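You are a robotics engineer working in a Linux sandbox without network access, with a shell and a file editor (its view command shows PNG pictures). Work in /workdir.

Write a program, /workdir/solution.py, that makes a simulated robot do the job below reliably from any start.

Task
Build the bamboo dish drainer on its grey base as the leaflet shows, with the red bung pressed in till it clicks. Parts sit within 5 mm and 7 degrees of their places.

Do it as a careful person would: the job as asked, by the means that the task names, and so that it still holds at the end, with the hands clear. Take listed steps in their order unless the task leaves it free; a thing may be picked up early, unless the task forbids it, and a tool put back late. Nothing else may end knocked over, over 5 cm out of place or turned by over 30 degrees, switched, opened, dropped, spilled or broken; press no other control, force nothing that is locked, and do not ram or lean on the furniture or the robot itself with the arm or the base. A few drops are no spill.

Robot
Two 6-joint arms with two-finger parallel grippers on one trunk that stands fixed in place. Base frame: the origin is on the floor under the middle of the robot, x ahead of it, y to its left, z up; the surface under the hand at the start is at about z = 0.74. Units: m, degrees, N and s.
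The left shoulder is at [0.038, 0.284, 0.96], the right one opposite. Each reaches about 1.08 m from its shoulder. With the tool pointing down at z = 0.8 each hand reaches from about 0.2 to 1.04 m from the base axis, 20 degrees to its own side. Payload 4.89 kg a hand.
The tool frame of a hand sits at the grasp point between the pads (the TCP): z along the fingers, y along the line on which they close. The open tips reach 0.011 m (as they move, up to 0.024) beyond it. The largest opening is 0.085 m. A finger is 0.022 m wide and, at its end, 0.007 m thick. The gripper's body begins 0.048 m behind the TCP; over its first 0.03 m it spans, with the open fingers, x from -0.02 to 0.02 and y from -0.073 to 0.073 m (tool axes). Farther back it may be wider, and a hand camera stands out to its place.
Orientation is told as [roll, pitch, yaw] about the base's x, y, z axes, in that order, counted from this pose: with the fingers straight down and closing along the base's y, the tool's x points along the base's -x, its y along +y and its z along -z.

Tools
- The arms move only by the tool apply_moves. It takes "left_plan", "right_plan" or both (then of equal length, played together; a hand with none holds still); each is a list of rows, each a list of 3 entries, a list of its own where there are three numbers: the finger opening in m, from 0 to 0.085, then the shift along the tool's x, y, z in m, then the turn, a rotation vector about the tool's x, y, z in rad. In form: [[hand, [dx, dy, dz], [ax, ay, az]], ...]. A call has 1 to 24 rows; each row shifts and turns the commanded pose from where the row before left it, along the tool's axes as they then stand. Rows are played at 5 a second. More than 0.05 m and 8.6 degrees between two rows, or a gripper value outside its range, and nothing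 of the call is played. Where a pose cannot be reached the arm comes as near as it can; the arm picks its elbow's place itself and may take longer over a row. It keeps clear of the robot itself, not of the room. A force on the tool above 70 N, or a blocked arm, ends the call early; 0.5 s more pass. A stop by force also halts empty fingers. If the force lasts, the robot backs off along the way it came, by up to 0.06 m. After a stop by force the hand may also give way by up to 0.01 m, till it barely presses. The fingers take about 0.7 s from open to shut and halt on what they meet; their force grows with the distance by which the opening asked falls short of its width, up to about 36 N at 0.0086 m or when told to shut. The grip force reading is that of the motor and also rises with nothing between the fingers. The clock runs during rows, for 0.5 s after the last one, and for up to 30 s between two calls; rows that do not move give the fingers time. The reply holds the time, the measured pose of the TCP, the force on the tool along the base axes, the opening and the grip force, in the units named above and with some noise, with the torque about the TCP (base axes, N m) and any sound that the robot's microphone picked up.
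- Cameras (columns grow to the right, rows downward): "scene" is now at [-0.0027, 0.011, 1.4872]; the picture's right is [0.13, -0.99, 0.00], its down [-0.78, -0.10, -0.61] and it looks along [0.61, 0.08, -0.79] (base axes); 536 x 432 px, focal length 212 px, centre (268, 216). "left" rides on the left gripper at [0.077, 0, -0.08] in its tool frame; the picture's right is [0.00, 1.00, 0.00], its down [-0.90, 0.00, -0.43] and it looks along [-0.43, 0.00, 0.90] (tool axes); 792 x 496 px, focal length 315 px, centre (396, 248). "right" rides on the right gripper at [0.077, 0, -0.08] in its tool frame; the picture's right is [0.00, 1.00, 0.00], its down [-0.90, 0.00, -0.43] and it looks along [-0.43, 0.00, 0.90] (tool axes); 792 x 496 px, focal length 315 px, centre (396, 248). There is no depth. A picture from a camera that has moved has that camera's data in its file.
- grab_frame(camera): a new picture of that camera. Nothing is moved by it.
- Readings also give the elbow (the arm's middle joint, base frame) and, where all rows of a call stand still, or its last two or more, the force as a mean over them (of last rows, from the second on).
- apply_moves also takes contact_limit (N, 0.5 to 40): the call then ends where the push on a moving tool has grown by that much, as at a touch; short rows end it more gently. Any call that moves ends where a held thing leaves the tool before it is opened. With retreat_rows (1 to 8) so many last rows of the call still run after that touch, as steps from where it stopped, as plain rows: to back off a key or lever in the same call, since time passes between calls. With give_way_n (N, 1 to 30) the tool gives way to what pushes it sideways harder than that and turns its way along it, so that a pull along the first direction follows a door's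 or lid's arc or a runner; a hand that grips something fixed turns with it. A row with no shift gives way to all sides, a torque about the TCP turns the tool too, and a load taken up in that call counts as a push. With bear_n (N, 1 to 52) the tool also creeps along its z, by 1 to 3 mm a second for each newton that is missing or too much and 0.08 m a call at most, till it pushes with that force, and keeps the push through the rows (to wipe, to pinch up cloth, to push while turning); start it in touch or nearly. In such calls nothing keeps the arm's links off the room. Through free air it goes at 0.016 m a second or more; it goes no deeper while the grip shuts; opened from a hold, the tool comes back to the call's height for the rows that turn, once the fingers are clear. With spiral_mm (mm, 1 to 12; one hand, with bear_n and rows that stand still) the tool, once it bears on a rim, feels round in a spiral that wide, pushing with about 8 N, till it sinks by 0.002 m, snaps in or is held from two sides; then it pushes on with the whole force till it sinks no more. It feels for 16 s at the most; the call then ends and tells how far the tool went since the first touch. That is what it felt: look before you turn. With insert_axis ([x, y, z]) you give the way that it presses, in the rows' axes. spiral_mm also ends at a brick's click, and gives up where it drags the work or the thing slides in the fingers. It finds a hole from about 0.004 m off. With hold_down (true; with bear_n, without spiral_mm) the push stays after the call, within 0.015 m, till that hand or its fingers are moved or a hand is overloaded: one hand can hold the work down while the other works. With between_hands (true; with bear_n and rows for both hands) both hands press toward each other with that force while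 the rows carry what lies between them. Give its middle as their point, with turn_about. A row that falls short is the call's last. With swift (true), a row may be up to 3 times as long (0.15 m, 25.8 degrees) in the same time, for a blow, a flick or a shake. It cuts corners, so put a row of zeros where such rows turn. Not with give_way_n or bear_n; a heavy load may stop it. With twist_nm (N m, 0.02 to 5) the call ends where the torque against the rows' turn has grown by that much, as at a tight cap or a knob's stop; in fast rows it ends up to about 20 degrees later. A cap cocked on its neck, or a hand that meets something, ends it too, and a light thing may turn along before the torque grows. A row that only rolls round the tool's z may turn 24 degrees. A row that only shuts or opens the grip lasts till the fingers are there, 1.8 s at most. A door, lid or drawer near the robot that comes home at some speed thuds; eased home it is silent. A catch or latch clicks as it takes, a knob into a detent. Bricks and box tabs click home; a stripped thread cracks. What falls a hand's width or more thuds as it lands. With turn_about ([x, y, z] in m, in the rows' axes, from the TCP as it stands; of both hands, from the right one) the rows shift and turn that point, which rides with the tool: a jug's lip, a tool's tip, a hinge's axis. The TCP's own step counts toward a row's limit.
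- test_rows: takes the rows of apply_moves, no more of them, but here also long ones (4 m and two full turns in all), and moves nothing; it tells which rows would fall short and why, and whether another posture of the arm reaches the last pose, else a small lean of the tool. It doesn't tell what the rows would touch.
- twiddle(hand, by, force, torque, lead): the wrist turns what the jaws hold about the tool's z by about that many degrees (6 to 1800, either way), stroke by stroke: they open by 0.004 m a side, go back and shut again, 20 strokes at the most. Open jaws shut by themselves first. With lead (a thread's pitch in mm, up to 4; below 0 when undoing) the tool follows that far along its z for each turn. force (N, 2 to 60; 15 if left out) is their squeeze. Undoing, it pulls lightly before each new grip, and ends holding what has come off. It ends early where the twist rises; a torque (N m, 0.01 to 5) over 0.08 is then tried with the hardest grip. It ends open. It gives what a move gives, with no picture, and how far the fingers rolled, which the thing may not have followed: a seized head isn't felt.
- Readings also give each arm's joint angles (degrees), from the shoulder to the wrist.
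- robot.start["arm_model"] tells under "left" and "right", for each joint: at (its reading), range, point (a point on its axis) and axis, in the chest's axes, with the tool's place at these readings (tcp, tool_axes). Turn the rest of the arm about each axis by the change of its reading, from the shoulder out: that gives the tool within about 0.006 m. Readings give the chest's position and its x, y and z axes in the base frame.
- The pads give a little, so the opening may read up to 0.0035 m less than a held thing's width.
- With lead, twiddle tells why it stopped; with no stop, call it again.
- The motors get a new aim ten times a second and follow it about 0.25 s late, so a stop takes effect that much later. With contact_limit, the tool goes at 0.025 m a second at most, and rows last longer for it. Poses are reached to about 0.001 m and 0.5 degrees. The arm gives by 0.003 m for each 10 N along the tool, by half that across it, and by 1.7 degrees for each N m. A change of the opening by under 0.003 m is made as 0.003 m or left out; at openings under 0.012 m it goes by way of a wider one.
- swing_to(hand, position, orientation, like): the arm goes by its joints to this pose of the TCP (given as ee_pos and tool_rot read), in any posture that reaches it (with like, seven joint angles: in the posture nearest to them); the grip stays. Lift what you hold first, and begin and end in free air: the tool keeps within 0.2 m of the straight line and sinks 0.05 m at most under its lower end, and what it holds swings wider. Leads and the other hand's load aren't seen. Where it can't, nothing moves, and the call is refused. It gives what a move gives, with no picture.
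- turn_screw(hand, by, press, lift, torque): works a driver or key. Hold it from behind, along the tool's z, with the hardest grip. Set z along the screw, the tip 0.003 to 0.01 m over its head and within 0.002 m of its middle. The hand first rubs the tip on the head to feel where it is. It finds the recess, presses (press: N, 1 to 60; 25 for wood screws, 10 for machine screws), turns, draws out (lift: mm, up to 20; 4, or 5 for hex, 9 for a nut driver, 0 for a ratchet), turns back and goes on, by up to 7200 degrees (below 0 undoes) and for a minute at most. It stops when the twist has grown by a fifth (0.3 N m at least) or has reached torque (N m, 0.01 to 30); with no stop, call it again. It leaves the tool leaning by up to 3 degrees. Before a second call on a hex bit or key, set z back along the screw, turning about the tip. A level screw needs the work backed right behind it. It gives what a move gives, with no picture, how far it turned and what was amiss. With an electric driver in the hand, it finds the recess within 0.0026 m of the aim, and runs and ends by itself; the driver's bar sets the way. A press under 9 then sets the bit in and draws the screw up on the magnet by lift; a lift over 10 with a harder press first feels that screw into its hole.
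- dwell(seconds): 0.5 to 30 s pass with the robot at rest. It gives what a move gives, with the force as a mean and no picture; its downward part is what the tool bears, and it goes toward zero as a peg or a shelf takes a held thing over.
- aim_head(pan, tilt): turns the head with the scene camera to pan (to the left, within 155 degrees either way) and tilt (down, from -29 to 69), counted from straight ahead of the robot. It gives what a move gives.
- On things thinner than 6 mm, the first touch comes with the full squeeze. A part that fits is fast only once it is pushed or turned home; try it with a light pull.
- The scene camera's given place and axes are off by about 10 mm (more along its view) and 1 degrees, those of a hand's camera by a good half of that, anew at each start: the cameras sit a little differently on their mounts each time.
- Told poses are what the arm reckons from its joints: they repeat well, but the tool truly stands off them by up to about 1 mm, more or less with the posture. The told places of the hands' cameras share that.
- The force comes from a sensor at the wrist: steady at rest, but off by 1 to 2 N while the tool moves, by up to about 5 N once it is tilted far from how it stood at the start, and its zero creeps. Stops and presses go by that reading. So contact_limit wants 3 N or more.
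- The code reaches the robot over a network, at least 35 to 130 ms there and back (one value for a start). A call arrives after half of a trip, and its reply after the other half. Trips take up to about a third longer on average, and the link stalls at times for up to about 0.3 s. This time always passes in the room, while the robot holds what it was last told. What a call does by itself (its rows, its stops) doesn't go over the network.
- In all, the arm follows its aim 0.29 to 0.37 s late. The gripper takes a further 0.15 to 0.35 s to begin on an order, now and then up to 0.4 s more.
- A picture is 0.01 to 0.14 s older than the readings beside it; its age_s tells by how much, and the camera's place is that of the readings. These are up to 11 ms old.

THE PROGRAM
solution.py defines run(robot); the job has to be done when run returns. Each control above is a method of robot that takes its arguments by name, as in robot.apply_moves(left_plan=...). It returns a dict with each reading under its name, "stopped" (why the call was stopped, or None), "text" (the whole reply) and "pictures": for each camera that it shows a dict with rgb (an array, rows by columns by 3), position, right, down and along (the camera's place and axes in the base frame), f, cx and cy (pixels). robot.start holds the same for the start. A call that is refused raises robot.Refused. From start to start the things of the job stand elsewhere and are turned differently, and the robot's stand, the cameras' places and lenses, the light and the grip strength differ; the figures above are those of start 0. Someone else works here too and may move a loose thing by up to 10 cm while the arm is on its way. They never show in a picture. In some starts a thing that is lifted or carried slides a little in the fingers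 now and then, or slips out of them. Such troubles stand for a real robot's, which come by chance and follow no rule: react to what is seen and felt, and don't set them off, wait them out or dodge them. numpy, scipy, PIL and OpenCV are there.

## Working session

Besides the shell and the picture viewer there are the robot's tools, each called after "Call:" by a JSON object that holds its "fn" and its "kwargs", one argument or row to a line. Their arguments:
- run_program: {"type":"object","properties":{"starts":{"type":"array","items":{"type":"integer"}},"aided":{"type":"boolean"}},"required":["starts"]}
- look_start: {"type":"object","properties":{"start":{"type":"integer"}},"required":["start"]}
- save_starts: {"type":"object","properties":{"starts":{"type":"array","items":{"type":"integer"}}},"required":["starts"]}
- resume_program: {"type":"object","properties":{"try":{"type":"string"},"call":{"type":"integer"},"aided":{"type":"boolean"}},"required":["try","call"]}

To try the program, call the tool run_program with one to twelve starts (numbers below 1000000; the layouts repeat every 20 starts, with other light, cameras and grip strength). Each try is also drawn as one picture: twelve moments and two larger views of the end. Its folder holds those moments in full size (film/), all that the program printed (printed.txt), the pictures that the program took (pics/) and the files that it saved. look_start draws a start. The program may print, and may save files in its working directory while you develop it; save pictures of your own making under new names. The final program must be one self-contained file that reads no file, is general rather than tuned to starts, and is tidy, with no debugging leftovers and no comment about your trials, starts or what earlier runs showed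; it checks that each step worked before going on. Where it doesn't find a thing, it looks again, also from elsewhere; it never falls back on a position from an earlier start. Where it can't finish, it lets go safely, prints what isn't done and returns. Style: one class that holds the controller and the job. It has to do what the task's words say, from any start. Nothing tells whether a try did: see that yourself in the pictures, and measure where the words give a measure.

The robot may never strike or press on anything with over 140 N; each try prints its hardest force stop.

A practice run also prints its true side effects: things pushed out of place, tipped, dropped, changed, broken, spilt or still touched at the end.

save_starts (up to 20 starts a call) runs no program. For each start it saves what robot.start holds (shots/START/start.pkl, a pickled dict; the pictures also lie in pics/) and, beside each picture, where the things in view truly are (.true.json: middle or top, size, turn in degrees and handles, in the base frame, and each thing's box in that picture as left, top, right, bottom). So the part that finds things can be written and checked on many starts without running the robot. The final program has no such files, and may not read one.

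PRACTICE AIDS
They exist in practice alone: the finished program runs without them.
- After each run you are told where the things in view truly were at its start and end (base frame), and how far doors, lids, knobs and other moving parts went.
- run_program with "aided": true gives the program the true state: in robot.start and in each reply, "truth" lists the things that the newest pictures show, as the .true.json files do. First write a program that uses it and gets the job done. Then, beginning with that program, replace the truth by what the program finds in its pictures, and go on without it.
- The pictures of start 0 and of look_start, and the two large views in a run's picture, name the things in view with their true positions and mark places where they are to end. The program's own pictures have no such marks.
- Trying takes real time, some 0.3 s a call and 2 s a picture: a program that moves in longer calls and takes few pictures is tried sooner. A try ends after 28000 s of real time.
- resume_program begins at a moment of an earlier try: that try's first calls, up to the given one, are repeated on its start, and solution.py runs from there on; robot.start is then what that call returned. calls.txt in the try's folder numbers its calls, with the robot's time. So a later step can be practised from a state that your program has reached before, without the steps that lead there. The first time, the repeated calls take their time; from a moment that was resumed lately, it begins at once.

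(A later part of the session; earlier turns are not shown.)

```bash
cd /workdir; cat src/a_core.py src/b_things.py
```

```text
"""Builds the bamboo dish drainer: bung, feet, rails, pegs, posts and cup, in the leaflet's order.

The hand cameras are calibrated on the tray and on their own fingers. Parts are found by colour,
fitted edge by edge to models, gripped where a height map leaves room, and set in by touch.
Shapes are given in mm; all else is in m and rad. Poses are 4 x 4 matrices.
"""
import contextlib
import functools
import itertools
from types import SimpleNamespace

import cv2
import numpy as np
from scipy.linalg import eigvalsh
from scipy.spatial import cKDTree
from scipy.spatial.transform import Rotation

MM = 1e-3
DEG = np.pi / 180
EX, EY, EZ = np.eye(3)
CORNERS = np.array(list(itertools.product((-1.0, 1.0), repeat=3)))
HANDS = ("left", "right")
TOOL_DOWN = np.diag([-1.0, 1.0, -1.0])
FULL_OPEN = 0.085
BENCH_HEIGHT = 0.74
AMPLE_ROOM = 0.02
RANDOM = np.random.default_rng(0)


# ---------------------------------------------------------------- geometry

def unit(v):
    return v / (np.linalg.norm(v, axis=-1, keepdims=True) + 1e-12)


def dot(a, b):
    return np.einsum("...i,...i", a, b)


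def turn(vector):
    return Rotation.from_rotvec(vector).as_matrix()


def turn_vector(rot):
    return Rotation.from_matrix(rot).as_rotvec()


def turn_between(a, b):
    """The least turn that takes the unit vector a to b."""
    axis = np.cross(a, b)
    sine = np.linalg.norm(axis)
    if sine < 1e-9:
        axis = np.cross(a, EX if abs(a[0]) < 0.9 else EY)
    return turn(unit(axis) * np.arctan2(sine, a @ b))


def angle_between(a, b):
    return np.arccos(np.clip(dot(a, b), -1, 1))


def wrap(angle):
    return (angle + np.pi) % (2 * np.pi) - np.pi


def make_pose(rot=np.eye(3), pos=(0, 0, 0)):
    """One pose, or a stack of them from stacked turns and positions."""
    pose = np.zeros(np.broadcast_shapes(np.shape(rot)[:-2], np.shape(pos)[:-1]) + (4, 4))
    pose[..., :3, :3], pose[..., :3, 3], pose[..., 3, 3] = rot, pos, 1
    return pose


invert = np.linalg.inv


def carry_points(pose, points):
    offset = pose[:3, 3] if pose.ndim == 2 else pose[:, None, :3, 3]
    return np.asarray(points) @ pose[..., :3, :3].swapaxes(-1, -2) + offset


def shifted(pose, offset):
    return make_pose(pose[..., :3, :3], pose[..., :3, 3] + offset)


def nudged(pose, offset):
    """The pose, shifted and turned in place along and about the outer axes."""
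    return make_pose(turn(offset[..., 3:]) @ pose[:3, :3], pose[:3, 3] + offset[..., :3])


def twist_pose(twist):
    return make_pose(turn(twist[3:]), twist[:3])


def pose_offset(pose, origin):
    return np.r_[pose[:3, 3] - origin[:3, 3], turn_vector(pose[:3, :3] @ origin[:3, :3].T)]


def heading(pose):
    return np.arctan2(pose[1, 0], pose[0, 0])


def midpoints(half, spacing):
    count = max(1, round(2 * half / spacing))
    return ((np.arange(count) + 0.5) / count * 2 - 1) * half


def box(x, y, z, adds=True):
    """A box over the ranges x, y and z, added to a shape or cut from it."""
    low, high = np.array([x, y, z], float).T * MM
    return SimpleNamespace(adds=adds, is_round=False, centre=(low + high) / 2, half=abs(high - low) / 2)


def cylinder(diameter, z, at=(0, 0), adds=True, top=None):
    """An upright cylinder over the range z, or a cone that narrows to the diameter top."""
    r = diameter / 2
    solid = box((at[0] - r, at[0] + r), (at[1] - r, at[1] + r), z, adds)
    slope = (diameter - (top or diameter)) / 2 / (z[1] - z[0])
    solid.is_round, solid.radius = True, lambda height: r * MM - slope * (height + solid.half[2])
    return solid


class Shape:
    """A solid of boxes and cylinders, with the points of its edges and of its skin."""

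    def __init__(self, name, colour, solids, spacing, rolls=(0,), holds=(), cap=np.inf):
        """It can rest tipped over by each of rolls (degrees), the first being upright.

        Each of holds is a roll and a yaw that face the hand, the point to grip, the width there and a cost.
        Above the height cap it is white.
        """
        self.name, self.colour, self.solids, self.spacing, self.holds = name, colour, solids, spacing * MM, holds
        self.cap = cap * MM
        self.is_round = solids[0].is_round
        self.tipping_axis = EY if self.is_round else EX
        self.rests = [turn(roll * DEG * self.tipping_axis) for roll in rolls]
        self.twins = make_pose(turn(np.outer(np.arange(0, 360, 15 if self.is_round else 180) * DEG, EZ)))
        if len(solids) == 1 and self.is_round:
            self.twins = np.vstack([self.twins, self.twins @ make_pose(turn(np.pi * EX))])
        self.bounds = [(solid.centre, solid.half) for solid in solids if solid.adds]
        self.low = np.min([centre - half for centre, half in self.bounds], 0)
        self.high = np.max([centre + half for centre, half in self.bounds], 0)
        self.edges = self._find_edges()
        self._skins = {}

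    def contains(self, points, grow=0.0):
        inside = np.zeros(points.shape[:-1], bool)
        for solid in self.solids:
            x, y, z = np.moveaxis(points - solid.centre, -1, 0)
            more = grow if solid.adds else -grow
            if solid.is_round:
                within = x ** 2 + y ** 2 < (solid.radius(z) + more) ** 2
            else:
                within = (abs(x) < solid.half[0] + more) & (abs(y) < solid.half[1] + more)
            within &= abs(z) < solid.half[2] + more
            inside = inside | within if solid.adds else inside & ~within
        return inside

    def _find_edges(self):
        """Edge points, the ways into the two faces that meet there, and whether it is a ridge."""
        found = []
        for solid in self.solids:
            centre, half = solid.centre, solid.half
            if solid.is_round:
                angles = midpoints(np.pi, min(self.spacing / half[0], 0.2))
                radial = np.outer(np.cos(angles), EX) + np.outer(np.sin(angles), EY)
                for z in (-half[2], half[2]):
                    found.append((centre + radial * solid.radius(z) + z * EZ, radial, EZ, not solid.adds))
                continue
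            for k, s, t in itertools.product(range(3), (-1, 1), (-1, 1)):
                along, a, b = np.roll(np.eye(3), -k, axis=0)
                steps = midpoints(half[k], self.spacing)
                found.append((centre + (s * a + t * b) * half + np.outer(steps, along), a, b, False))
        points = np.vstack([f[0] for f in found])
        a, b = (np.vstack([np.broadcast_to(f[k], f[0].shape) for f in found]) for k in (1, 2))
        bore = np.concatenate([np.full(len(f[0]), f[3]) for f in found])
        signs = np.array([(1, 1), (1, -1), (-1, 1), (-1, -1)])
        filled = np.stack([self.contains(points + 0.1 * MM * (s * a + t * b)) for s, t in signs], 1)
        ridge = filled.sum(1) == 1
        keep = ridge | ((filled.sum(1) == 3) & ~(bore & (self.colour == "wood")))
        odd = signs[np.where(ridge, filled.argmax(1), filled.argmin(1))]
        return points[keep], (a * odd[:, :1])[keep], (b * odd[:, 1:])[keep], ridge[keep], bore[keep]

    def skin(self, spacing):
        """Points all over the surface."""
        if spacing not in self._skins:
            found = []
            for solid in self.solids:
                grids = [np.linspace(-h, h, int(2 * h / spacing) + 2) for h in solid.half]
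                for k in (2,) if solid.is_round else range(3):
                    axes = [g[[0, -1]] if i == k else g for i, g in enumerate(grids)]
                    found.append(solid.centre + np.stack(np.meshgrid(*axes), -1).reshape(-1, 3))
                if solid.is_round:
                    angle, z = np.meshgrid(midpoints(np.pi, min(spacing / solid.half[0], 0.8)), grids[2])
                    wall = np.stack([np.cos(angle) * solid.radius(z), np.sin(angle) * solid.radius(z), z], -1)
                    found.append(solid.centre + wall.reshape(-1, 3))
            points = np.vstack(found)
            around = self.contains(points[:, None] + 1e-5 * CORNERS)
            self._skins[spacing] = points[around.any(1) & ~around.all(1)]
        return self._skins[spacing]

    def boxes(self, pose):
        return [(pose @ make_pose(pos=centre), half) for centre, half in self.bounds]

    def aligned(self, target, pose):
        """The target pose, turned within the shape's symmetry to be as like the other pose as can be."""
        twins = target @ self.twins
        nearest = twins[np.einsum("nij,ij->n", twins[:, :3, :3], pose[:3, :3]).argmax()]
        if not self.is_round:
            return nearest
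        return make_pose(turn_between(pose[:3, 2], nearest[:3, 2]) @ pose[:3, :3], nearest[:3, 3])

    def on_ground(self, rot):
        """Its pose when it is turned so and touches level ground at height zero."""
        return make_pose(rot, -(self.skin(0.002) @ rot[2]).min() * EZ)

    def probes(self, rest):
        """Points inside it and just beside it when it rests so."""
        points = self.skin(0.004) @ rest.T
        low, high = points.min(0), points.max(0)
        margin = 0.008 + 0.04 * (high - low).min(where=(True, True, False), initial=1)
        cloud = RANDOM.uniform(low - margin * (EX + EY), high + margin * (EX + EY), (6000, 3)) @ rest
        near = [np.any([(abs(cloud - centre) < half + grow).all(1) for centre, half in self.bounds], 0)
                for grow in (-MM, 0.4 * margin, margin)]
        white = cloud[:, 2] > self.cap
        return cloud[near[0] & ~white][:60], cloud[near[2] & (white | ~near[1])][:80]

    def outline(self, eye, up):
        """The edges seen from eye: points, directions, the side with more of a cue, and that cue.

        The cue is 0 for none, 1 for brightness and 2 for a warm colour. Level faces are taken to
        be brighter than upright ones. The grey tray's outer wall mirrors the bench, so only its top counts.
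        """
        points, a, b, ridge, bore = self.edges
        sight = unit(eye - points)
        outward = np.where(ridge, -1.0, 1.0)[:, None]
        normal_a, normal_b = outward * b, outward * a
        sees_a, sees_b = dot(normal_a, sight) > 0.02, dot(normal_b, sight) > 0.02
        crease = (dot(normal_a, sight) > 0.15) & (dot(normal_b, sight) > 0.15)
        contour = ridge & (sees_a != sees_b)
        lit_a, lit_b = normal_a @ up, normal_b @ up
        inward = np.where(sees_a[:, None], a, b)
        side = np.where(crease[:, None], np.where((lit_a > lit_b)[:, None], a, b), inward)
        cue = np.where(crease, abs(lit_a - lit_b) > 0.5, 0)
        if self.colour in ("red", "wood"):
            cue = np.where(contour, np.where(bore, 1, 2), cue * (self.colour == "wood"))
        elif self.colour == "grey":
            upright = np.where(sees_a, lit_a, lit_b) < 0.5
            side = np.where((contour & upright)[:, None], -side, side)
            contour &= upright | (bore & (dot(a, sight) > 0))
            outer = (abs(points) > self.high - MM)[:, :2].any(1)
            crease = np.where(outer, points[:, 2] > self.high[2] - 0.1 * MM, crease)
            contour &= ~outer
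            side = np.where(outer[:, None], -(a + b) * (1, 1, 0), side)
            cue = np.where(outer, 2, np.where(contour, 1, cue))
        else:
            cue = 0 * cue
        keep = crease | contour
        found = [(points[keep], np.cross(a, b)[keep], side[keep], cue[keep])]
        for solid in self.solids:
            x, y, z = eye - solid.centre
            if not (solid.adds and solid.is_round) or np.hypot(x, y) < 1.5 * abs(solid.radius(z)):
                continue
            heights = midpoints(solid.half[2], self.spacing)[:, None]
            for sign in (-1, 1):
                angle = np.arctan2(y, x) + sign * np.arccos(solid.radius(z) / np.hypot(x, y))
                radial = np.array([np.cos(angle), np.sin(angle), 0])
                line = solid.centre + radial * solid.radius(heights) + heights * EZ
                line = line[self.contains(line - 0.1 * MM * radial) & ~self.contains(line + 0.1 * MM * radial)]
                ones = np.ones((len(line), 1))
                cue = {"grey": 1, "steel": 0}.get(self.colour, 2)
                found.append((line, ones * EZ, ones * radial * (1 if cue == 1 else -1), np.full(len(line), cue)))
        points, along, side, cue = (np.concatenate(column) for column in zip(*found))
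        steps = 0.8 * MM * 1.35 ** np.arange(17)
        rays = points[:, None] + unit(eye - points)[:, None] * steps[:, None]
        seen = ~self.contains(rays, -0.1 * MM).any(1) & (points[:, 2] < self.cap + 8 * MM)
        return points[seen], along[seen], side[seen], np.where(points[:, 2] < self.cap, cue, 0)[seen]


# ---------------------------------------------------------------- the things on the bench

FOOT_YS, RAIL_XS, RAIL_Y = (140, -70), (42, -42), 35
HOLES = (80, 48, 16, -16, -48, -80)
RING, SOCKET = (29.8, -130.7), (-49.9, -132.8)


def bar_holds(width, height, offsets):
    """Grips just under each long face of a bar, at these distances from its middle."""
    faces = ((0, (0, height / 2 - 4), width), (180, (0, 4 - height / 2), width),
             (90, (4 - width / 2, 0), height), (-90, (width / 2 - 4, 0), height))
    return [(roll, 0, (x, *point), across, abs(x) / 25) for roll, point, across in faces for x in offsets]


def round_holds(*spots):
    """Grips across the axis of a round shape, each at a height, with the width there and a cost."""
    return [(0, 0, (0, 0, z), width, cost) for z, width, cost in spots]


TRAY = Shape("base", "grey", [
    box((-89.7, 89.7), (-174.6, 174.6), (0, 15.5)), box((-85, 85), (-170, 170), (6, 15.5), False),
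    *(box((s * 59.2, s * 76.7), (y + t * 10, y + t * 13.2), (6, 14))
      for y in FOOT_YS for s in (-1, 1) for t in (-1, 1)),
    cylinder(63.6, (6, 15.4), RING), cylinder(57.6, (6, 15.4), RING, False),
    cylinder(25.4, (6, 14.5), SOCKET), cylinder(18.5, (6, 14.5), SOCKET, False)], 2.5)
MAT = Shape("mat", "green", [box((-137, 137), (-114.5, 114.5), (0, 7.5))], 4)
RACK = Shape("rack", "green", [
    box((-137, 137), (-114.5, 114.5), (0, 7.5)),
    *(box((x - 13, x + 13), (-94.5, 94.5), (7.5, 23.5)) for x in (10, 58, 106))], 4)
BUNG = Shape("bung", "red", [
    cylinder(16.4, (-8, 0)), cylinder(25.7, (0, 3.2)), cylinder(13.4, (3.2, 16.9)),
    cylinder(13.4, (16.9, 18.2), top=11.1)], 1.2, (0, 65, 113, 180), round_holds((10.5, 13.6, 0), (1.5, 25.7, 3)))
FOOT = Shape("foot", "wood", [
    box((-83.7, 83.7), (-8.9, 8.9), (-12, 12)),
    *(box((x - 10.5, x + 10.5), (-8.9, 8.9), (2, 12), False) for x in RAIL_XS)], 2,
    (0, 90, 180), bar_holds(18, 24, (0, -18, 18)) + [(0, 90, (0, y, 8.5), 63, 3) for y in (-5, 0, 5)])
RAIL = Shape("rail", "wood", [
    box((-124.6, 124.6), (-10, 10), (-13, 13)),
    *(box((y - RAIL_Y - 9.5, y - RAIL_Y + 9.5), (-10, 10), (-13, -4), False) for y in FOOT_YS),
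    *(cylinder(12.8, (-3, 13), (x, 0), False) for x in HOLES)], 2,
    (0, 90, 180), bar_holds(20, 26, (0, -32, 32, -75, 75)))
PEG = Shape("peg", "wood", [cylinder(11.9, (-49.8, 49.8))], 2.5,
            (0, 90), round_holds((38, 12, 0), (22, 12, 1), (0, 12, 2)))
POST = Shape("post", "wood", [cylinder(11.9, (-74.5, 50.5)), cylinder(17, (50.5, 74.5))], 2.5,
             (0, 89), round_holds((63, 17, 0), (28, 12, 1), (-10, 12, 2)), cap=50)
CUP = Shape("cup", "steel", [cylinder(55.5, (-47.5, 47.5)), cylinder(53.5, (-45.5, 47.5), adds=False)], 2.5,
            (0, 90), round_holds((36, 55.5, 0), (10, 55.5, 1), (-36, 55.5, 3)))
STOCK = {TRAY: 1, RACK: 1, MAT: 1, RAIL: 2, FOOT: 2, POST: 2, PEG: 10, CUP: 1, BUNG: 1}
FLAT = {TRAY: 6 * MM, RACK: 8.5 * MM, MAT: 8 * MM}
JOINTS = {RAIL: (FOOT, np.outer(RAIL_XS, EX) * MM), PEG: (RAIL, np.outer(HOLES, EX) * MM)}
JOINTS[POST] = JOINTS[PEG]


def freedom(shape):
    """How readily a resting shape shifts and turns, along and about x, y and z."""
    tilt = 0.01 if shape in FLAT else 4 if shape.is_round else 1
    return np.array([1, 1, min(tilt, 1), tilt, tilt, 1])


def make_place(name, shape, pos, depth, yaw=0):
    """Where a part belongs in the tray's frame, and how deep it sinks in there."""
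    return SimpleNamespace(name=name, shape=shape, depth=depth * MM,
                           pose=make_pose(turn(yaw * DEG * EZ), np.multiply(pos, MM)))


SIDES = tuple(zip(("far", "near"), RAIL_XS))
PLACES = [
    make_place("bung", BUNG, (*SOCKET, 14.5), 8),
    *(make_place(f"foot {k + 1}", FOOT, (0, y, 18), 9.5) for k, y in enumerate(FOOT_YS)),
    *(make_place(f"{side} rail", RAIL, (x, RAIL_Y, 23), 11, 90) for side, x in SIDES),
    *(make_place(f"{side} peg {k + 1}", PEG, (x, RAIL_Y + y, 69.8), 16)
      for side, x in SIDES for k, y in enumerate(HOLES[:-1])),
    *(make_place(f"{side} post", POST, (x, RAIL_Y + HOLES[-1], 94.5), 16) for side, x in SIDES),
    make_place("cup", CUP, (*RING, 53.5), 9.5)]
ACROSS_FEET = make_pose(turn(90 * DEG * EZ), np.array([0, RAIL_Y, 30]) * MM)

# The work keeps to this stretch of the bench (tray's frame). The fence stands for the leaflet behind it,
# the wall on its left and the filter unit on the next bench.
AREA_X, AREA_Y = (-0.235, 0.17), (-0.6, 0.6)
ARM_LIMIT = 0.549
FENCE = np.vstack([
    [(0.17 + 0.3 * z, y, z) for y in np.arange(-0.32, 0.3, 0.01) for z in np.arange(0, 0.29, 0.01)],
    [(x, 0.615, z) for x in np.arange(-0.3, 0.4, 0.015) for z in np.arange(0, 0.5, 0.015)],
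    [(x + 0.15 * z, y - min(0.15 * z, 0.035), z) for z in np.arange(0, 0.52, 0.015) for d in np.arange(0, 0.2, 0.015)
     for x, y in ((0.07 + d, -0.65), (0.07, -0.65 - d))]])
```

```bash
cd /workdir; cat src/c_hand.py src/d_sight.py
```

```text
# ---------------------------------------------------------------- hands and arms

class PadShape:
    """The edges of the two finger pads that stand out in the picture of their own camera."""

    def __init__(self, gap):
        tip, found = tip_reach(gap), []
        for sign in (-1, 1):
            inner, grey, outer = (sign * (gap / 2 + d * MM) for d in (0, 1.38, 6.53))
            near, top = 11 * MM, tip - 37.5 * MM
            for start, end, bright, count in (
                    ((-near, inner, top + 2 * MM), (-near, inner, tip - 5 * MM), -sign * EY, 24),
                    ((-7 * MM, inner, tip), (7 * MM, inner, tip), EZ, 16),
                    ((near, grey, top + 2 * MM), (near, grey, tip - 6 * MM), sign * EY, 24),
                    ((near, outer, top + 4 * MM), (near, outer, tip - 12 * MM), -sign * EY, 18),
                    ((near, grey + sign * MM, top), (near, outer - sign * MM, top), EZ, 8)):
                line = np.linspace(start, end, count)
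                ones = np.ones((count, 1))
                found.append((line, ones * unit(line[1] - line[0]), ones * bright, np.ones(count, int)))
        self.lines = tuple(np.concatenate(column) for column in zip(*found))

    def outline(self, eye, up):
        return self.lines


def tip_reach(gap):
    """How far the finger tips reach beyond the TCP at this opening."""
    return np.sqrt(0.0575 ** 2 - (gap / 2 - 0.0057) ** 2) - 0.033


def hand_boxes(gap):
    """The gripper with its camera as (pose, half size) boxes in the tool frame."""
    tip, half = tip_reach(gap) / MM, gap / 2 / MM
    swing = np.arcsin((half - 5.7) / 57.5) - np.arcsin(37 / 57.5)
    elbow = np.array([30.6, -83.7]) + turn(-swing * EZ)[:2, :2] @ (32.5, -6.0)
    boxes = []

    def add(x, y, z):
        solid = box(x, y, z)
        boxes.append((make_pose(pos=solid.centre), solid.half))

    def link(start, end, width, thickness, sign):
        start, end = (np.array([0, sign * p[0], p[1]]) * MM for p in (start, end))
        size = np.array([width, thickness, np.linalg.norm(end - start) / MM + thickness]) * MM / 2
        way = end - start
        boxes.append((make_pose(turn(np.arctan2(-way[1], way[2]) * EX), (start + end) / 2), size))

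    for sign in (-1, 1):
        add((-11, 11), sign * np.array([half, half + 7.5]), (tip - 37.5, tip))
        add((-8, 8), sign * np.array([half + 7.5, half + 13.2]), (tip - 42, tip - 6.5))
        knuckle, heel = (half + 7.5, tip - 44), (half + 25.5, tip - 51)
        link(knuckle, (13.2, -80), 39, 12, sign)
        link(knuckle, heel, 27, 11, sign)
        link(heel, elbow, 28, 12, sign)
        link(elbow, (30.6, -83.7), 14, 14, sign)
    add((-16, 16), (-27, 27), (-75, -48))
    add((-20, 20), (-42, 42), (-100, -70))
    for a, b in ((38, 16), (29, 29), (16, 38)):
        add((-a, a), (-b, b), (-200, -97))
    add((-57, -30), (-18, 18), (-132, -83))
    add((36, 68), (-8, 8), (-130, -102))
    add((61, 99), (-18, 18), (-121, -82))
    return boxes


class Hull:
    """Boxes in the tool frame, for telling how much room there is around them."""

    def __init__(self, boxes):
        self.poses, self.halves = np.array([b[0] for b in boxes]), np.array([b[1] for b in boxes])
        self.corners = np.vstack([carry_points(pose, CORNERS * half) for pose, half in boxes])
        self.low, self.high = self.corners.min(0) - AMPLE_ROOM, self.corners.max(0) + AMPLE_ROOM

    def room(self, tool, points):
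        local = carry_points(invert(tool), points)
        local = local[((local > self.low) & (local < self.high)).all(1)]
        beyond = abs((local - self.poses[:, None, :3, 3]) @ self.poses[:, :3, :3]) - self.halves[:, None]
        return np.sqrt(np.square(np.maximum(beyond, 0)).sum(2).min(initial=AMPLE_ROOM ** 2))


@functools.lru_cache(maxsize=None)
def hand_hull(gap):
    return Hull(hand_boxes(gap))


def arm_posture(hand, tools):
    """For tool poses: the arm's span, bearing and wrist roll, whether it is possible, and balls that cover it."""
    side = 1 if hand == "left" else -1
    shoulder = np.array([0.06, 0.42 * side, 0.96])
    x, z = tools[..., :3, 0], tools[..., :3, 2]
    wrist = tools[..., :3, 3] - 0.2422 * z
    dx, dy, _ = np.moveaxis(wrist - shoulder, -1, 0)
    bearing = np.arctan2(dy, dx) + side * np.arcsin(np.minimum(0.134 / np.hypot(dx, dy), 1))
    across = np.stack([-np.sin(bearing), np.cos(bearing), 0 * bearing], -1)
    outward = unit(np.cross(z, across))
    bend = wrist - 0.1 * outward
    hinge = bend + 0.127 * side * across
    span = np.linalg.norm(hinge - shoulder, axis=-1)
    roll = np.arctan2(dot(np.cross(outward, x), z), -dot(outward, x))
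    fold = np.arccos(np.clip((span ** 2 + 0.392 ** 2 - 0.425 ** 2) / (2 * 0.392 * span), -1, 1))[..., None]
    back = unit(shoulder - hinge)
    forearm = np.cos(fold) * back + np.sin(fold) * np.cross(across, back)
    balls = np.stack([wrist, bend, *(hinge + length * forearm for length in (0, 0.08, 0.16, 0.392))], -2)
    possible = (span > 0.2) & (span < 0.805) & (abs(roll) < 168 * DEG) & (abs(dot(z, across)) < 0.93)
    return SimpleNamespace(span=span, bearing=bearing, roll=roll, possible=possible, balls=balls)


def sweep(hand, start, end):
    """Poses from start to end that lean and roll evenly, the way round that the wrist can go."""
    leans, yaws = [], []
    for tool in (start, end):
        lean = turn_between(-EZ, tool[:3, 2])
        posture = arm_posture(hand, tool)
        near = posture.bearing + posture.roll
        leans.append(turn_vector(lean))
        yaws.append(near + wrap(heading(lean.T @ tool[:3, :3] @ TOOL_DOWN) - near))
    way = end[:3, 3] - start[:3, 3]
    count = max(np.linalg.norm(way) / 0.04, (np.linalg.norm(leans[1] - leans[0]) + abs(yaws[1] - yaws[0])) / 0.13)
    shares = np.linspace(0, 1, int(count) + 2)[:, None]
    rots = turn(leans[0] + shares * (leans[1] - leans[0])) @ turn((yaws[0] + shares * (yaws[1] - yaws[0])) * EZ)
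    return make_pose(rots @ TOOL_DOWN, start[:3, 3] + shares * way)


def way_out(tool):
    """The most upward direction in which the fingers slide along what is between them."""
    return unit(EZ - tool[:3, 1] * tool[2, 1])


@functools.lru_cache(maxsize=None)
def grips(shape):
    """The ways to grip a shape: the tool's pose in its frame, the width, and how awkward it is.

    A firm grip is one to set the part in with.
    """
    pad_spots = [(0, 11, 0), (0, 6, 0.7), (0, 3.5, 2)]
    pad_spots += [(s * aside, *rest) for aside, *rest in ((5, 6, 1), (3.5, 4, 1.8), (7.6, 3.4, 2.5)) for s in (-1, 1)]
    found = []
    for roll, yaw, point, width, cost in shape.holds:
        pitches = range(-165, 181, 15) if shape.is_round or yaw else (0, -20, 20, -35, 35)
        for pitch, (aside, bite, poor) in itertools.product(pitches, pad_spots):
            rot = turn(yaw * DEG * EZ) @ turn(roll * DEG * EX) @ TOOL_DOWN @ turn(pitch * DEG * EY)
            pos = np.multiply(point, MM) + rot @ (aside * MM, 0, bite * MM - tip_reach(width * MM))
            firm = cost < 3 and poor < 2.5 and abs(pitch) <= (30 if shape is BUNG else 60)
            found.append(SimpleNamespace(tool=make_pose(rot, pos), width=width * MM, firm=firm,
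                                         cost=cost + poor + min(max(pitch, 0) / 15, 2)))
    hulls = [hand_hull(round(grip.width + 0.002, 4)) for grip in found]
    return [grip for grip, hull in zip(found, hulls) if hull.room(grip.tool, shape.skin(0.002)) > 0.6 * MM]


def firm_grips(shape):
    return [grip for grip in grips(shape) if grip.firm]


# ---------------------------------------------------------------- pictures

def camera_pose(picture):
    axes = np.transpose([picture[key] for key in ("right", "down", "along")])
    return make_pose(Rotation.from_matrix(axes).as_matrix(), picture["position"])


def disc(size):
    return cv2.getStructuringElement(cv2.MORPH_ELLIPSE, (size, size))


def hidden(eye, points, boxes, margin=1.2 * MM):
    """Which points lie behind one of the (pose, half size) boxes."""
    if not boxes or not len(points):
        return np.zeros(len(points), bool)
    poses, half = np.array([b[0] for b in boxes]), np.array([b[1] for b in boxes]) + margin
    start = np.einsum("mji,mj->mi", poses[:, :3, :3], eye - poses[:, :3, 3])
    outside = (abs(start) > half).any(1)
    rays = (points - eye) @ poses[outside, :3, :3] + 1e-12
    near, far = ((s * half - start)[outside, None] / rays for s in (-1, 1))
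    enter, leave = np.minimum(near, far).max(2), np.maximum(near, far).min(2)
    return ((enter < leave) & (enter < 1) & (enter > 0)).any(0)


class View:
    """A picture, with the pose and the opening of the hand that took it."""

    def __init__(self, picture, mount, hand=None, tool=np.eye(4), gap=FULL_OPEN):
        self.rgb = cv2.GaussianBlur(picture["rgb"].astype(np.float32), (0, 0), 0.6)
        self.focal, self.centre = picture["f"], np.array([picture["cx"], picture["cy"]]) - 0.5
        self.mount, self.hand, self.tool, self.gap = mount, hand, tool, gap
        self.hand_boxes = [(tool @ pose, half) for pose, half in hand_boxes(gap)] if hand else []

    @property
    def camera(self):
        return self.tool @ self.mount

    def project(self, points):
        local = carry_points(invert(self.camera), points)
        return local[..., :2] / np.maximum(local[..., 2:], 1e-3) * self.focal + self.centre

    def within(self, pixels, margin=0):
        size = np.array(self.rgb.shape[1::-1]) - 1
        return ((pixels >= margin) & (pixels <= size - margin)).all(-1)

    def sample(self, image, poses, points):
        """For each pose, the values of a picture-sized image where the points show; zero outside it."""
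        relative = (invert(self.camera) @ poses).astype(np.float32)
        x, y, z = (relative[:, k, :3] @ np.float32(points).T + relative[:, k, 3:] for k in range(3))
        scale = np.float32(self.focal) / np.maximum(z, 1e-3)
        column, row = np.float32(self.centre)
        return cv2.remap(image, x * scale + column, y * scale + row, cv2.INTER_LINEAR)

    def over_area(self, bench):
        """Which pixels look onto the working stretch of the bench."""
        camera = invert(bench) @ self.camera
        pixels = np.dstack(np.meshgrid(*map(np.arange, self.rgb.shape[1::-1])))
        rays = (pixels - self.centre) / self.focal @ camera[:3, :2].T + camera[:3, 2]
        spots = camera[:2, 3] + rays[..., :2] * camera[2, 3] / np.maximum(-rays[..., 2:], 1e-6)
        low, high = np.transpose([AREA_X, AREA_Y])
        return ((spots > low) & (spots < high)).all(2)

    def colours(self, middle, bench):
        """For each colour an image of votes from -1 to 1, judged against the white bench around middle."""
        grid = np.mgrid[-0.2:0.2:30j, -0.25:0.25:40j, 0:0:1j].reshape(3, -1).T + (*middle[:2], BENCH_HEIGHT)
        top = self.sample(self.rgb, np.eye(4)[None], grid)[0][self.within(self.project(grid))]
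        white = np.median(top[top.min(1) >= np.percentile(top.min(1), 65)], 0) if len(top) else 200
        logs = np.log(self.rgb / white + 0.04)
        red, blue, level = logs[..., 0] - logs[..., 1], logs[..., 2] - logs[..., 1], logs.mean(2)
        green, warm = (red < -0.13) & (blue < -0.04), (red - blue > 0.35) & (red > 0.04)
        dotted = cv2.morphologyEx(level, cv2.MORPH_BLACKHAT, disc(7)) > 0.08
        steel = (~green & ~warm & (dotted | (level < -0.6) | (level > 0.2))).astype(np.uint8)
        inside = self.over_area(bench)
        steel = cv2.morphologyEx(cv2.morphologyEx(steel, cv2.MORPH_CLOSE, disc(13)), cv2.MORPH_OPEN, disc(7)) * inside
        for contour in cv2.findContours(steel, cv2.RETR_EXTERNAL, cv2.CHAIN_APPROX_SIMPLE)[0]:
            if max(cv2.boundingRect(contour)[2:]) < 160:
                cv2.fillConvexPoly(steel, cv2.convexHull(contour), 1)
        grey = ~green & (cv2.blur(blue - red, (3, 3)) - 0.15 * level > 0.065)
        votes = {"green": 2.0 * green + warm - 1, "grey": 2.0 * grey + (warm & ~grey) - 1, "steel": 2.0 * steel - 1,
                 "red": 2.0 * (red > 0.65) - 1, "wood": 2.0 * (warm & (red <= 0.65)) - 1}
        return {colour: image * inside if colour in ("wood", "steel") else image for colour, image in votes.items()}

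    def masked(self, votes, boxes):
        """The votes with none where the hand or one of the boxes shows."""
        image = votes.astype(np.float32)
        for pose, half in self.hand_boxes + boxes:
            corners = carry_points(pose, CORNERS * (half + MM))
            if carry_points(invert(self.camera), corners)[:, 2].min() > 0.01:
                cv2.fillConvexPoly(image, cv2.convexHull(self.project(corners).round().astype(np.int32)), 0)
        return image

    def slopes(self):
        """How brightness and warmth change along the rows and down the columns."""
        rgb = cv2.GaussianBlur(self.rgb, (0, 0), 1.0)
        level, warmth = rgb.mean(2), rgb[..., 0] - rgb[..., 1:].mean(2)
        scale = cv2.blur(level, (9, 9)) + 40
        return np.dstack([np.gradient(image, axis=axis) / scale for image in (level, warmth) for axis in (1, 0)])

    def find_edges(self, pixels, normals, cue, reach):
        """Looks along each normal for an edge: how far off it lies, and how strong it is."""
        offsets = np.arange(-2 * round(2 * reach + 2), 2 * round(2 * reach + 2) + 1) / 2
        along = normals[:, None, ::-1] * (1, -1)
        grid = (pixels[:, None] + normals[:, None] * offsets[:, None]).astype(np.float32)
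        profile = sum(cv2.remap(self.rgb, grid + np.float32(s * along), None, cv2.INTER_LINEAR,
                                borderMode=cv2.BORDER_REPLICATE) for s in (-1, 0, 1)) / 3
        level = profile.mean(2)
        warmth = profile[..., 0] - profile[..., 1:].mean(2)
        scale = level.mean(1, keepdims=True) + 40
        change = np.linalg.norm(profile[:, 2:] - profile[:, :-2], axis=2) / np.sqrt(3) / scale
        brighter, warmer = ((v[:, 2:] - v[:, :-2]) / scale for v in (level, warmth))
        strength = edge_strength(cue[:, None], change, brighter, warmer)
        peak = (strength[:, 1:-1] >= strength[:, :-2]) & (strength[:, 1:-1] > strength[:, 2:])
        merit = np.sqrt(np.maximum(strength[:, 1:-1], 0)) * peak * np.exp(-0.5 * (offsets[2:-2] / reach) ** 2)
        rows, best = np.arange(len(pixels)), merit.argmax(1)
        before, top, after = (strength[rows, best + k] for k in range(3))
        offset = offsets[best + 2] + np.clip(0.25 * (before - after) / (before - 2 * top + after - 1e-9), -0.3, 0.3)
        return offset, np.where(merit[rows, best] > 0, top, 0)


def edge_strength(cue, change, brighter, warmer):
    return np.where(cue == 2, 0.5 * change + warmer, np.where(cue == 1, brighter, change))


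class Sighting:
    """The edges of one shape in one view; the shape's pose is given in the frame of carrier."""

    def __init__(self, shape, pose, view, boxes=(), carrier=np.eye(4)):
        self.view, self.carrier = view, carrier
        place = carrier @ pose
        points, along, side, cue = shape.outline(carry_points(invert(place), view.camera[:3, 3]), place[2, :3])
        world = carry_points(place, points)
        pixels = view.project(world)
        way = view.project(carry_points(place, points + 0.1 * MM * along)) - pixels
        normals = unit(way)[:, ::-1] * (1, -1)
        toward = view.project(carry_points(place, points + 0.1 * MM * side)) - pixels
        normals *= np.where(dot(normals, toward) < 0, -1, 1)[:, None]
        keep = view.within(pixels, 6) & ~hidden(view.camera[:3, 3], world, boxes)
        self.points, self.normals, self.cue = points[keep], normals[keep], cue[keep]

    def match(self, poses):
        """For each of many poses, the sum of how well the picture shows an edge at some of the points."""
        some = slice(None, None, len(self.points) // 200 + 1)
        if not len(self.points):
            return np.zeros(len(poses))
        slopes = self.view.sample(self.view.slopes, self.carrier @ poses, self.points[some])
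        x, y = np.float32(self.normals[some]).T
        brighter, warmer = (slopes[..., k] * x + slopes[..., k + 1] * y for k in (0, 2))
        strength = edge_strength(self.cue[some], np.sqrt(brighter ** 2 + 0.25 * warmer ** 2), brighter, warmer)
        return np.tanh(strength / 0.05).sum(1) * some.step

    def measure(self, pose, reach):
        """Per edge point: its miss in pixels, a weight, and the miss's slopes by shape and camera twist."""
        if not len(self.points):
            return np.zeros(0), np.zeros(0), np.zeros((0, 6)), np.zeros((0, 6))
        relative = invert(self.view.camera) @ self.carrier @ pose
        local = carry_points(relative, self.points)
        flat = local[:, :2] / local[:, 2:]
        miss, strength = self.view.find_edges(flat * self.view.focal + self.view.centre, self.normals, self.cue, reach)
        slope = np.c_[self.normals, -dot(self.normals, flat)] * self.view.focal / local[:, 2:]
        own = slope @ relative[:3, :3]
        weight = np.clip((strength - 0.008) / 0.04, 0, 1)
        return miss, weight, np.c_[own, np.cross(self.points, own)], -np.c_[slope, np.cross(local, slope)]


def robust(miss, weight, reach):
    """Weights of edge points; neighbours share their errors, so each counts for little."""
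    return 0.5 * weight / (1 + (miss / (0.4 * reach)) ** 2)


def fit_pose(shape, pose, looks, spread, expected=None):
    """Moves a shape onto its edges in the looks, each (view, boxes that may hide it, carrier).

    spread tells how far it may be from the expected pose, along and about the carrier's axes.
    Returns the pose, the number of edge points, the share of them that were met, a proof from both,
    and the support: that share among the points that pin the pose down in its least confirmed direction.
    """
    expected = pose if expected is None else expected
    stiffness = np.diag(1 / np.square(spread))
    for step, reach in enumerate((4, 3, 2, 1.5, 1.5)):
        if step in (0, 2):
            sightings = [Sighting(shape, pose, *look) for look in looks]
        miss, weight, slopes, _ = (np.concatenate(c) for c in zip(*(s.measure(pose, reach) for s in sightings)))
        axes = np.kron(np.eye(2), pose[:3, :3])
        weighted = slopes.T * robust(miss, weight, reach)
        twist = np.linalg.solve(weighted @ slopes + axes.T @ stiffness @ axes,
                                weighted @ miss - axes.T @ stiffness @ pose_offset(pose, expected))
        pose = pose @ twist_pose(twist)
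    met = (abs(miss - slopes @ twist) < 1.0) * np.minimum(2 * weight, 1)
    support = eigvalsh(*(slopes.T * w @ slopes + 4 * axes.T @ stiffness @ axes for w in (met, 1))).min()
    return SimpleNamespace(pose=pose, count=len(met), share=met.sum() / max(len(met), 1), proof=(met - 0.6).sum(),
                           support=support)


def climb(score, pose, spread, count):
    """Tries random poses ever closer around the best so far; returns that pose and its score."""
    for shrink in (1, 0.5, 0.25, 0.1):
        twists = RANDOM.normal(size=(count if shrink == 1 else count // 4, 6)) * spread * shrink
        twists[0] = 0
        poses = nudged(pose, twists)
        scores = score(poses)
        pose = poses[scores.argmax()]
    return pose, scores.max()


def seek_pose(shape, pose, looks, spread, count=2000):
    """Like fit_pose, for a shape that may be many pixels off."""
    sightings = [Sighting(shape, pose, *look) for look in looks]
    start = climb(lambda poses: sum(s.match(poses) for s in sightings), pose, spread, count)[0]
    return max((fit_pose(shape, p, looks, spread, pose) for p in (pose, start)), key=lambda fit: fit.share)


def guess_poses(shape, ballots, region, count):
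    """The likeliest resting poses of a shape over the points region, from (view, votes) pairs."""

    def likeness(poses, points):
        votes = np.array([view.sample(image, poses, points) for view, image in ballots])
        seen = abs(votes).sum(0)
        return (np.maximum(1.5 * votes.sum(0) - 0.5 * seen, -seen) / np.maximum(seen, min(2, len(ballots)))).mean(1)

    guesses = []
    for rest in shape.rests:
        inner, outer = shape.probes(rest)

        def score(poses):
            return likeness(poses, inner) - 0.5 * likeness(poses, outer)

        centres = region + shape.on_ground(rest)[:3, 3]
        core = inner @ rest.T
        core[:, :2] *= 0.8 * min(core[:, :2].std(0)) / max(core[:, :2].std(0))
        merit = likeness(make_pose(pos=centres), core[:20])
        centres = centres[np.argsort(-merit)[:min(700, (merit > 0.2).sum())]]
        yaws = [0.0] if shape.is_round and abs(rest[2, 2]) > 0.99 else np.arange(0, np.pi, 10 * DEG)
        if not len(centres):
            continue
        poses = make_pose(turn(np.outer(yaws, EZ))[:, None] @ rest, centres).reshape(-1, 4, 4)
        scores = score(poses)
        for _ in range(count):
            if scores.max() < 0.3:
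                break
            best = poses[scores.argmax()]
            guesses.append(climb(score, best, freedom(shape) * (4, 4, 2, 10, 10, 70) * MM, 600))
            alike = abs(poses[:, :3, :3] - best[:3, :3]).max((1, 2)) < 0.4
            apart = abs((poses[:, :3, 3] - best[:3, 3]) @ best[:3, :3]) / (0.4 * (shape.high - shape.low) + 0.004)
            scores[alike & (apart.max(1) < 1)] = -np.inf
    return sorted(guesses, key=lambda guess: -guess[1])


def calibrate(views, tray):
    """Tunes the views' camera mounts in place, on the finger pads and the tray; returns the tray's pose."""
    mounts = {view.hand: view.mount for view in views}
    columns = {hand: slice(6 + 6 * k, 12 + 6 * k) for k, hand in enumerate(mounts)}
    spread = np.r_[0.02, 0.02, 0.003, 0.001, 0.001, 0.1, np.tile([0.005] * 3 + [0.01] * 3, len(mounts))]
    moved = np.zeros(len(spread))
    for reach in (6, 5, 4, 3, 2, 1.5, 1.5, 1.2):
        normal, pull = np.diag(spread ** -2), -moved * spread ** -2
        for view in views:
            for shape, pose, look in ((TRAY, tray, (view, view.hand_boxes)),
                                      (PadShape(view.gap), np.eye(4), (view, (), view.tool))):
                miss, weight, by_shape, by_camera = Sighting(shape, pose, *look).measure(pose, reach)
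                slopes = np.zeros((len(miss), len(spread)))
                slopes[:, :6], slopes[:, columns[view.hand]] = by_shape * (shape is TRAY), by_camera
                weighted = slopes.T * robust(miss, weight, reach)
                normal, pull = normal + weighted @ slopes, pull + weighted @ miss
        step = np.linalg.solve(normal, pull)
        moved, tray = moved + step, tray @ twist_pose(step[:6])
        for hand, mount in mounts.items():
            mount[:] = mount @ twist_pose(step[columns[hand]])
    return tray
```

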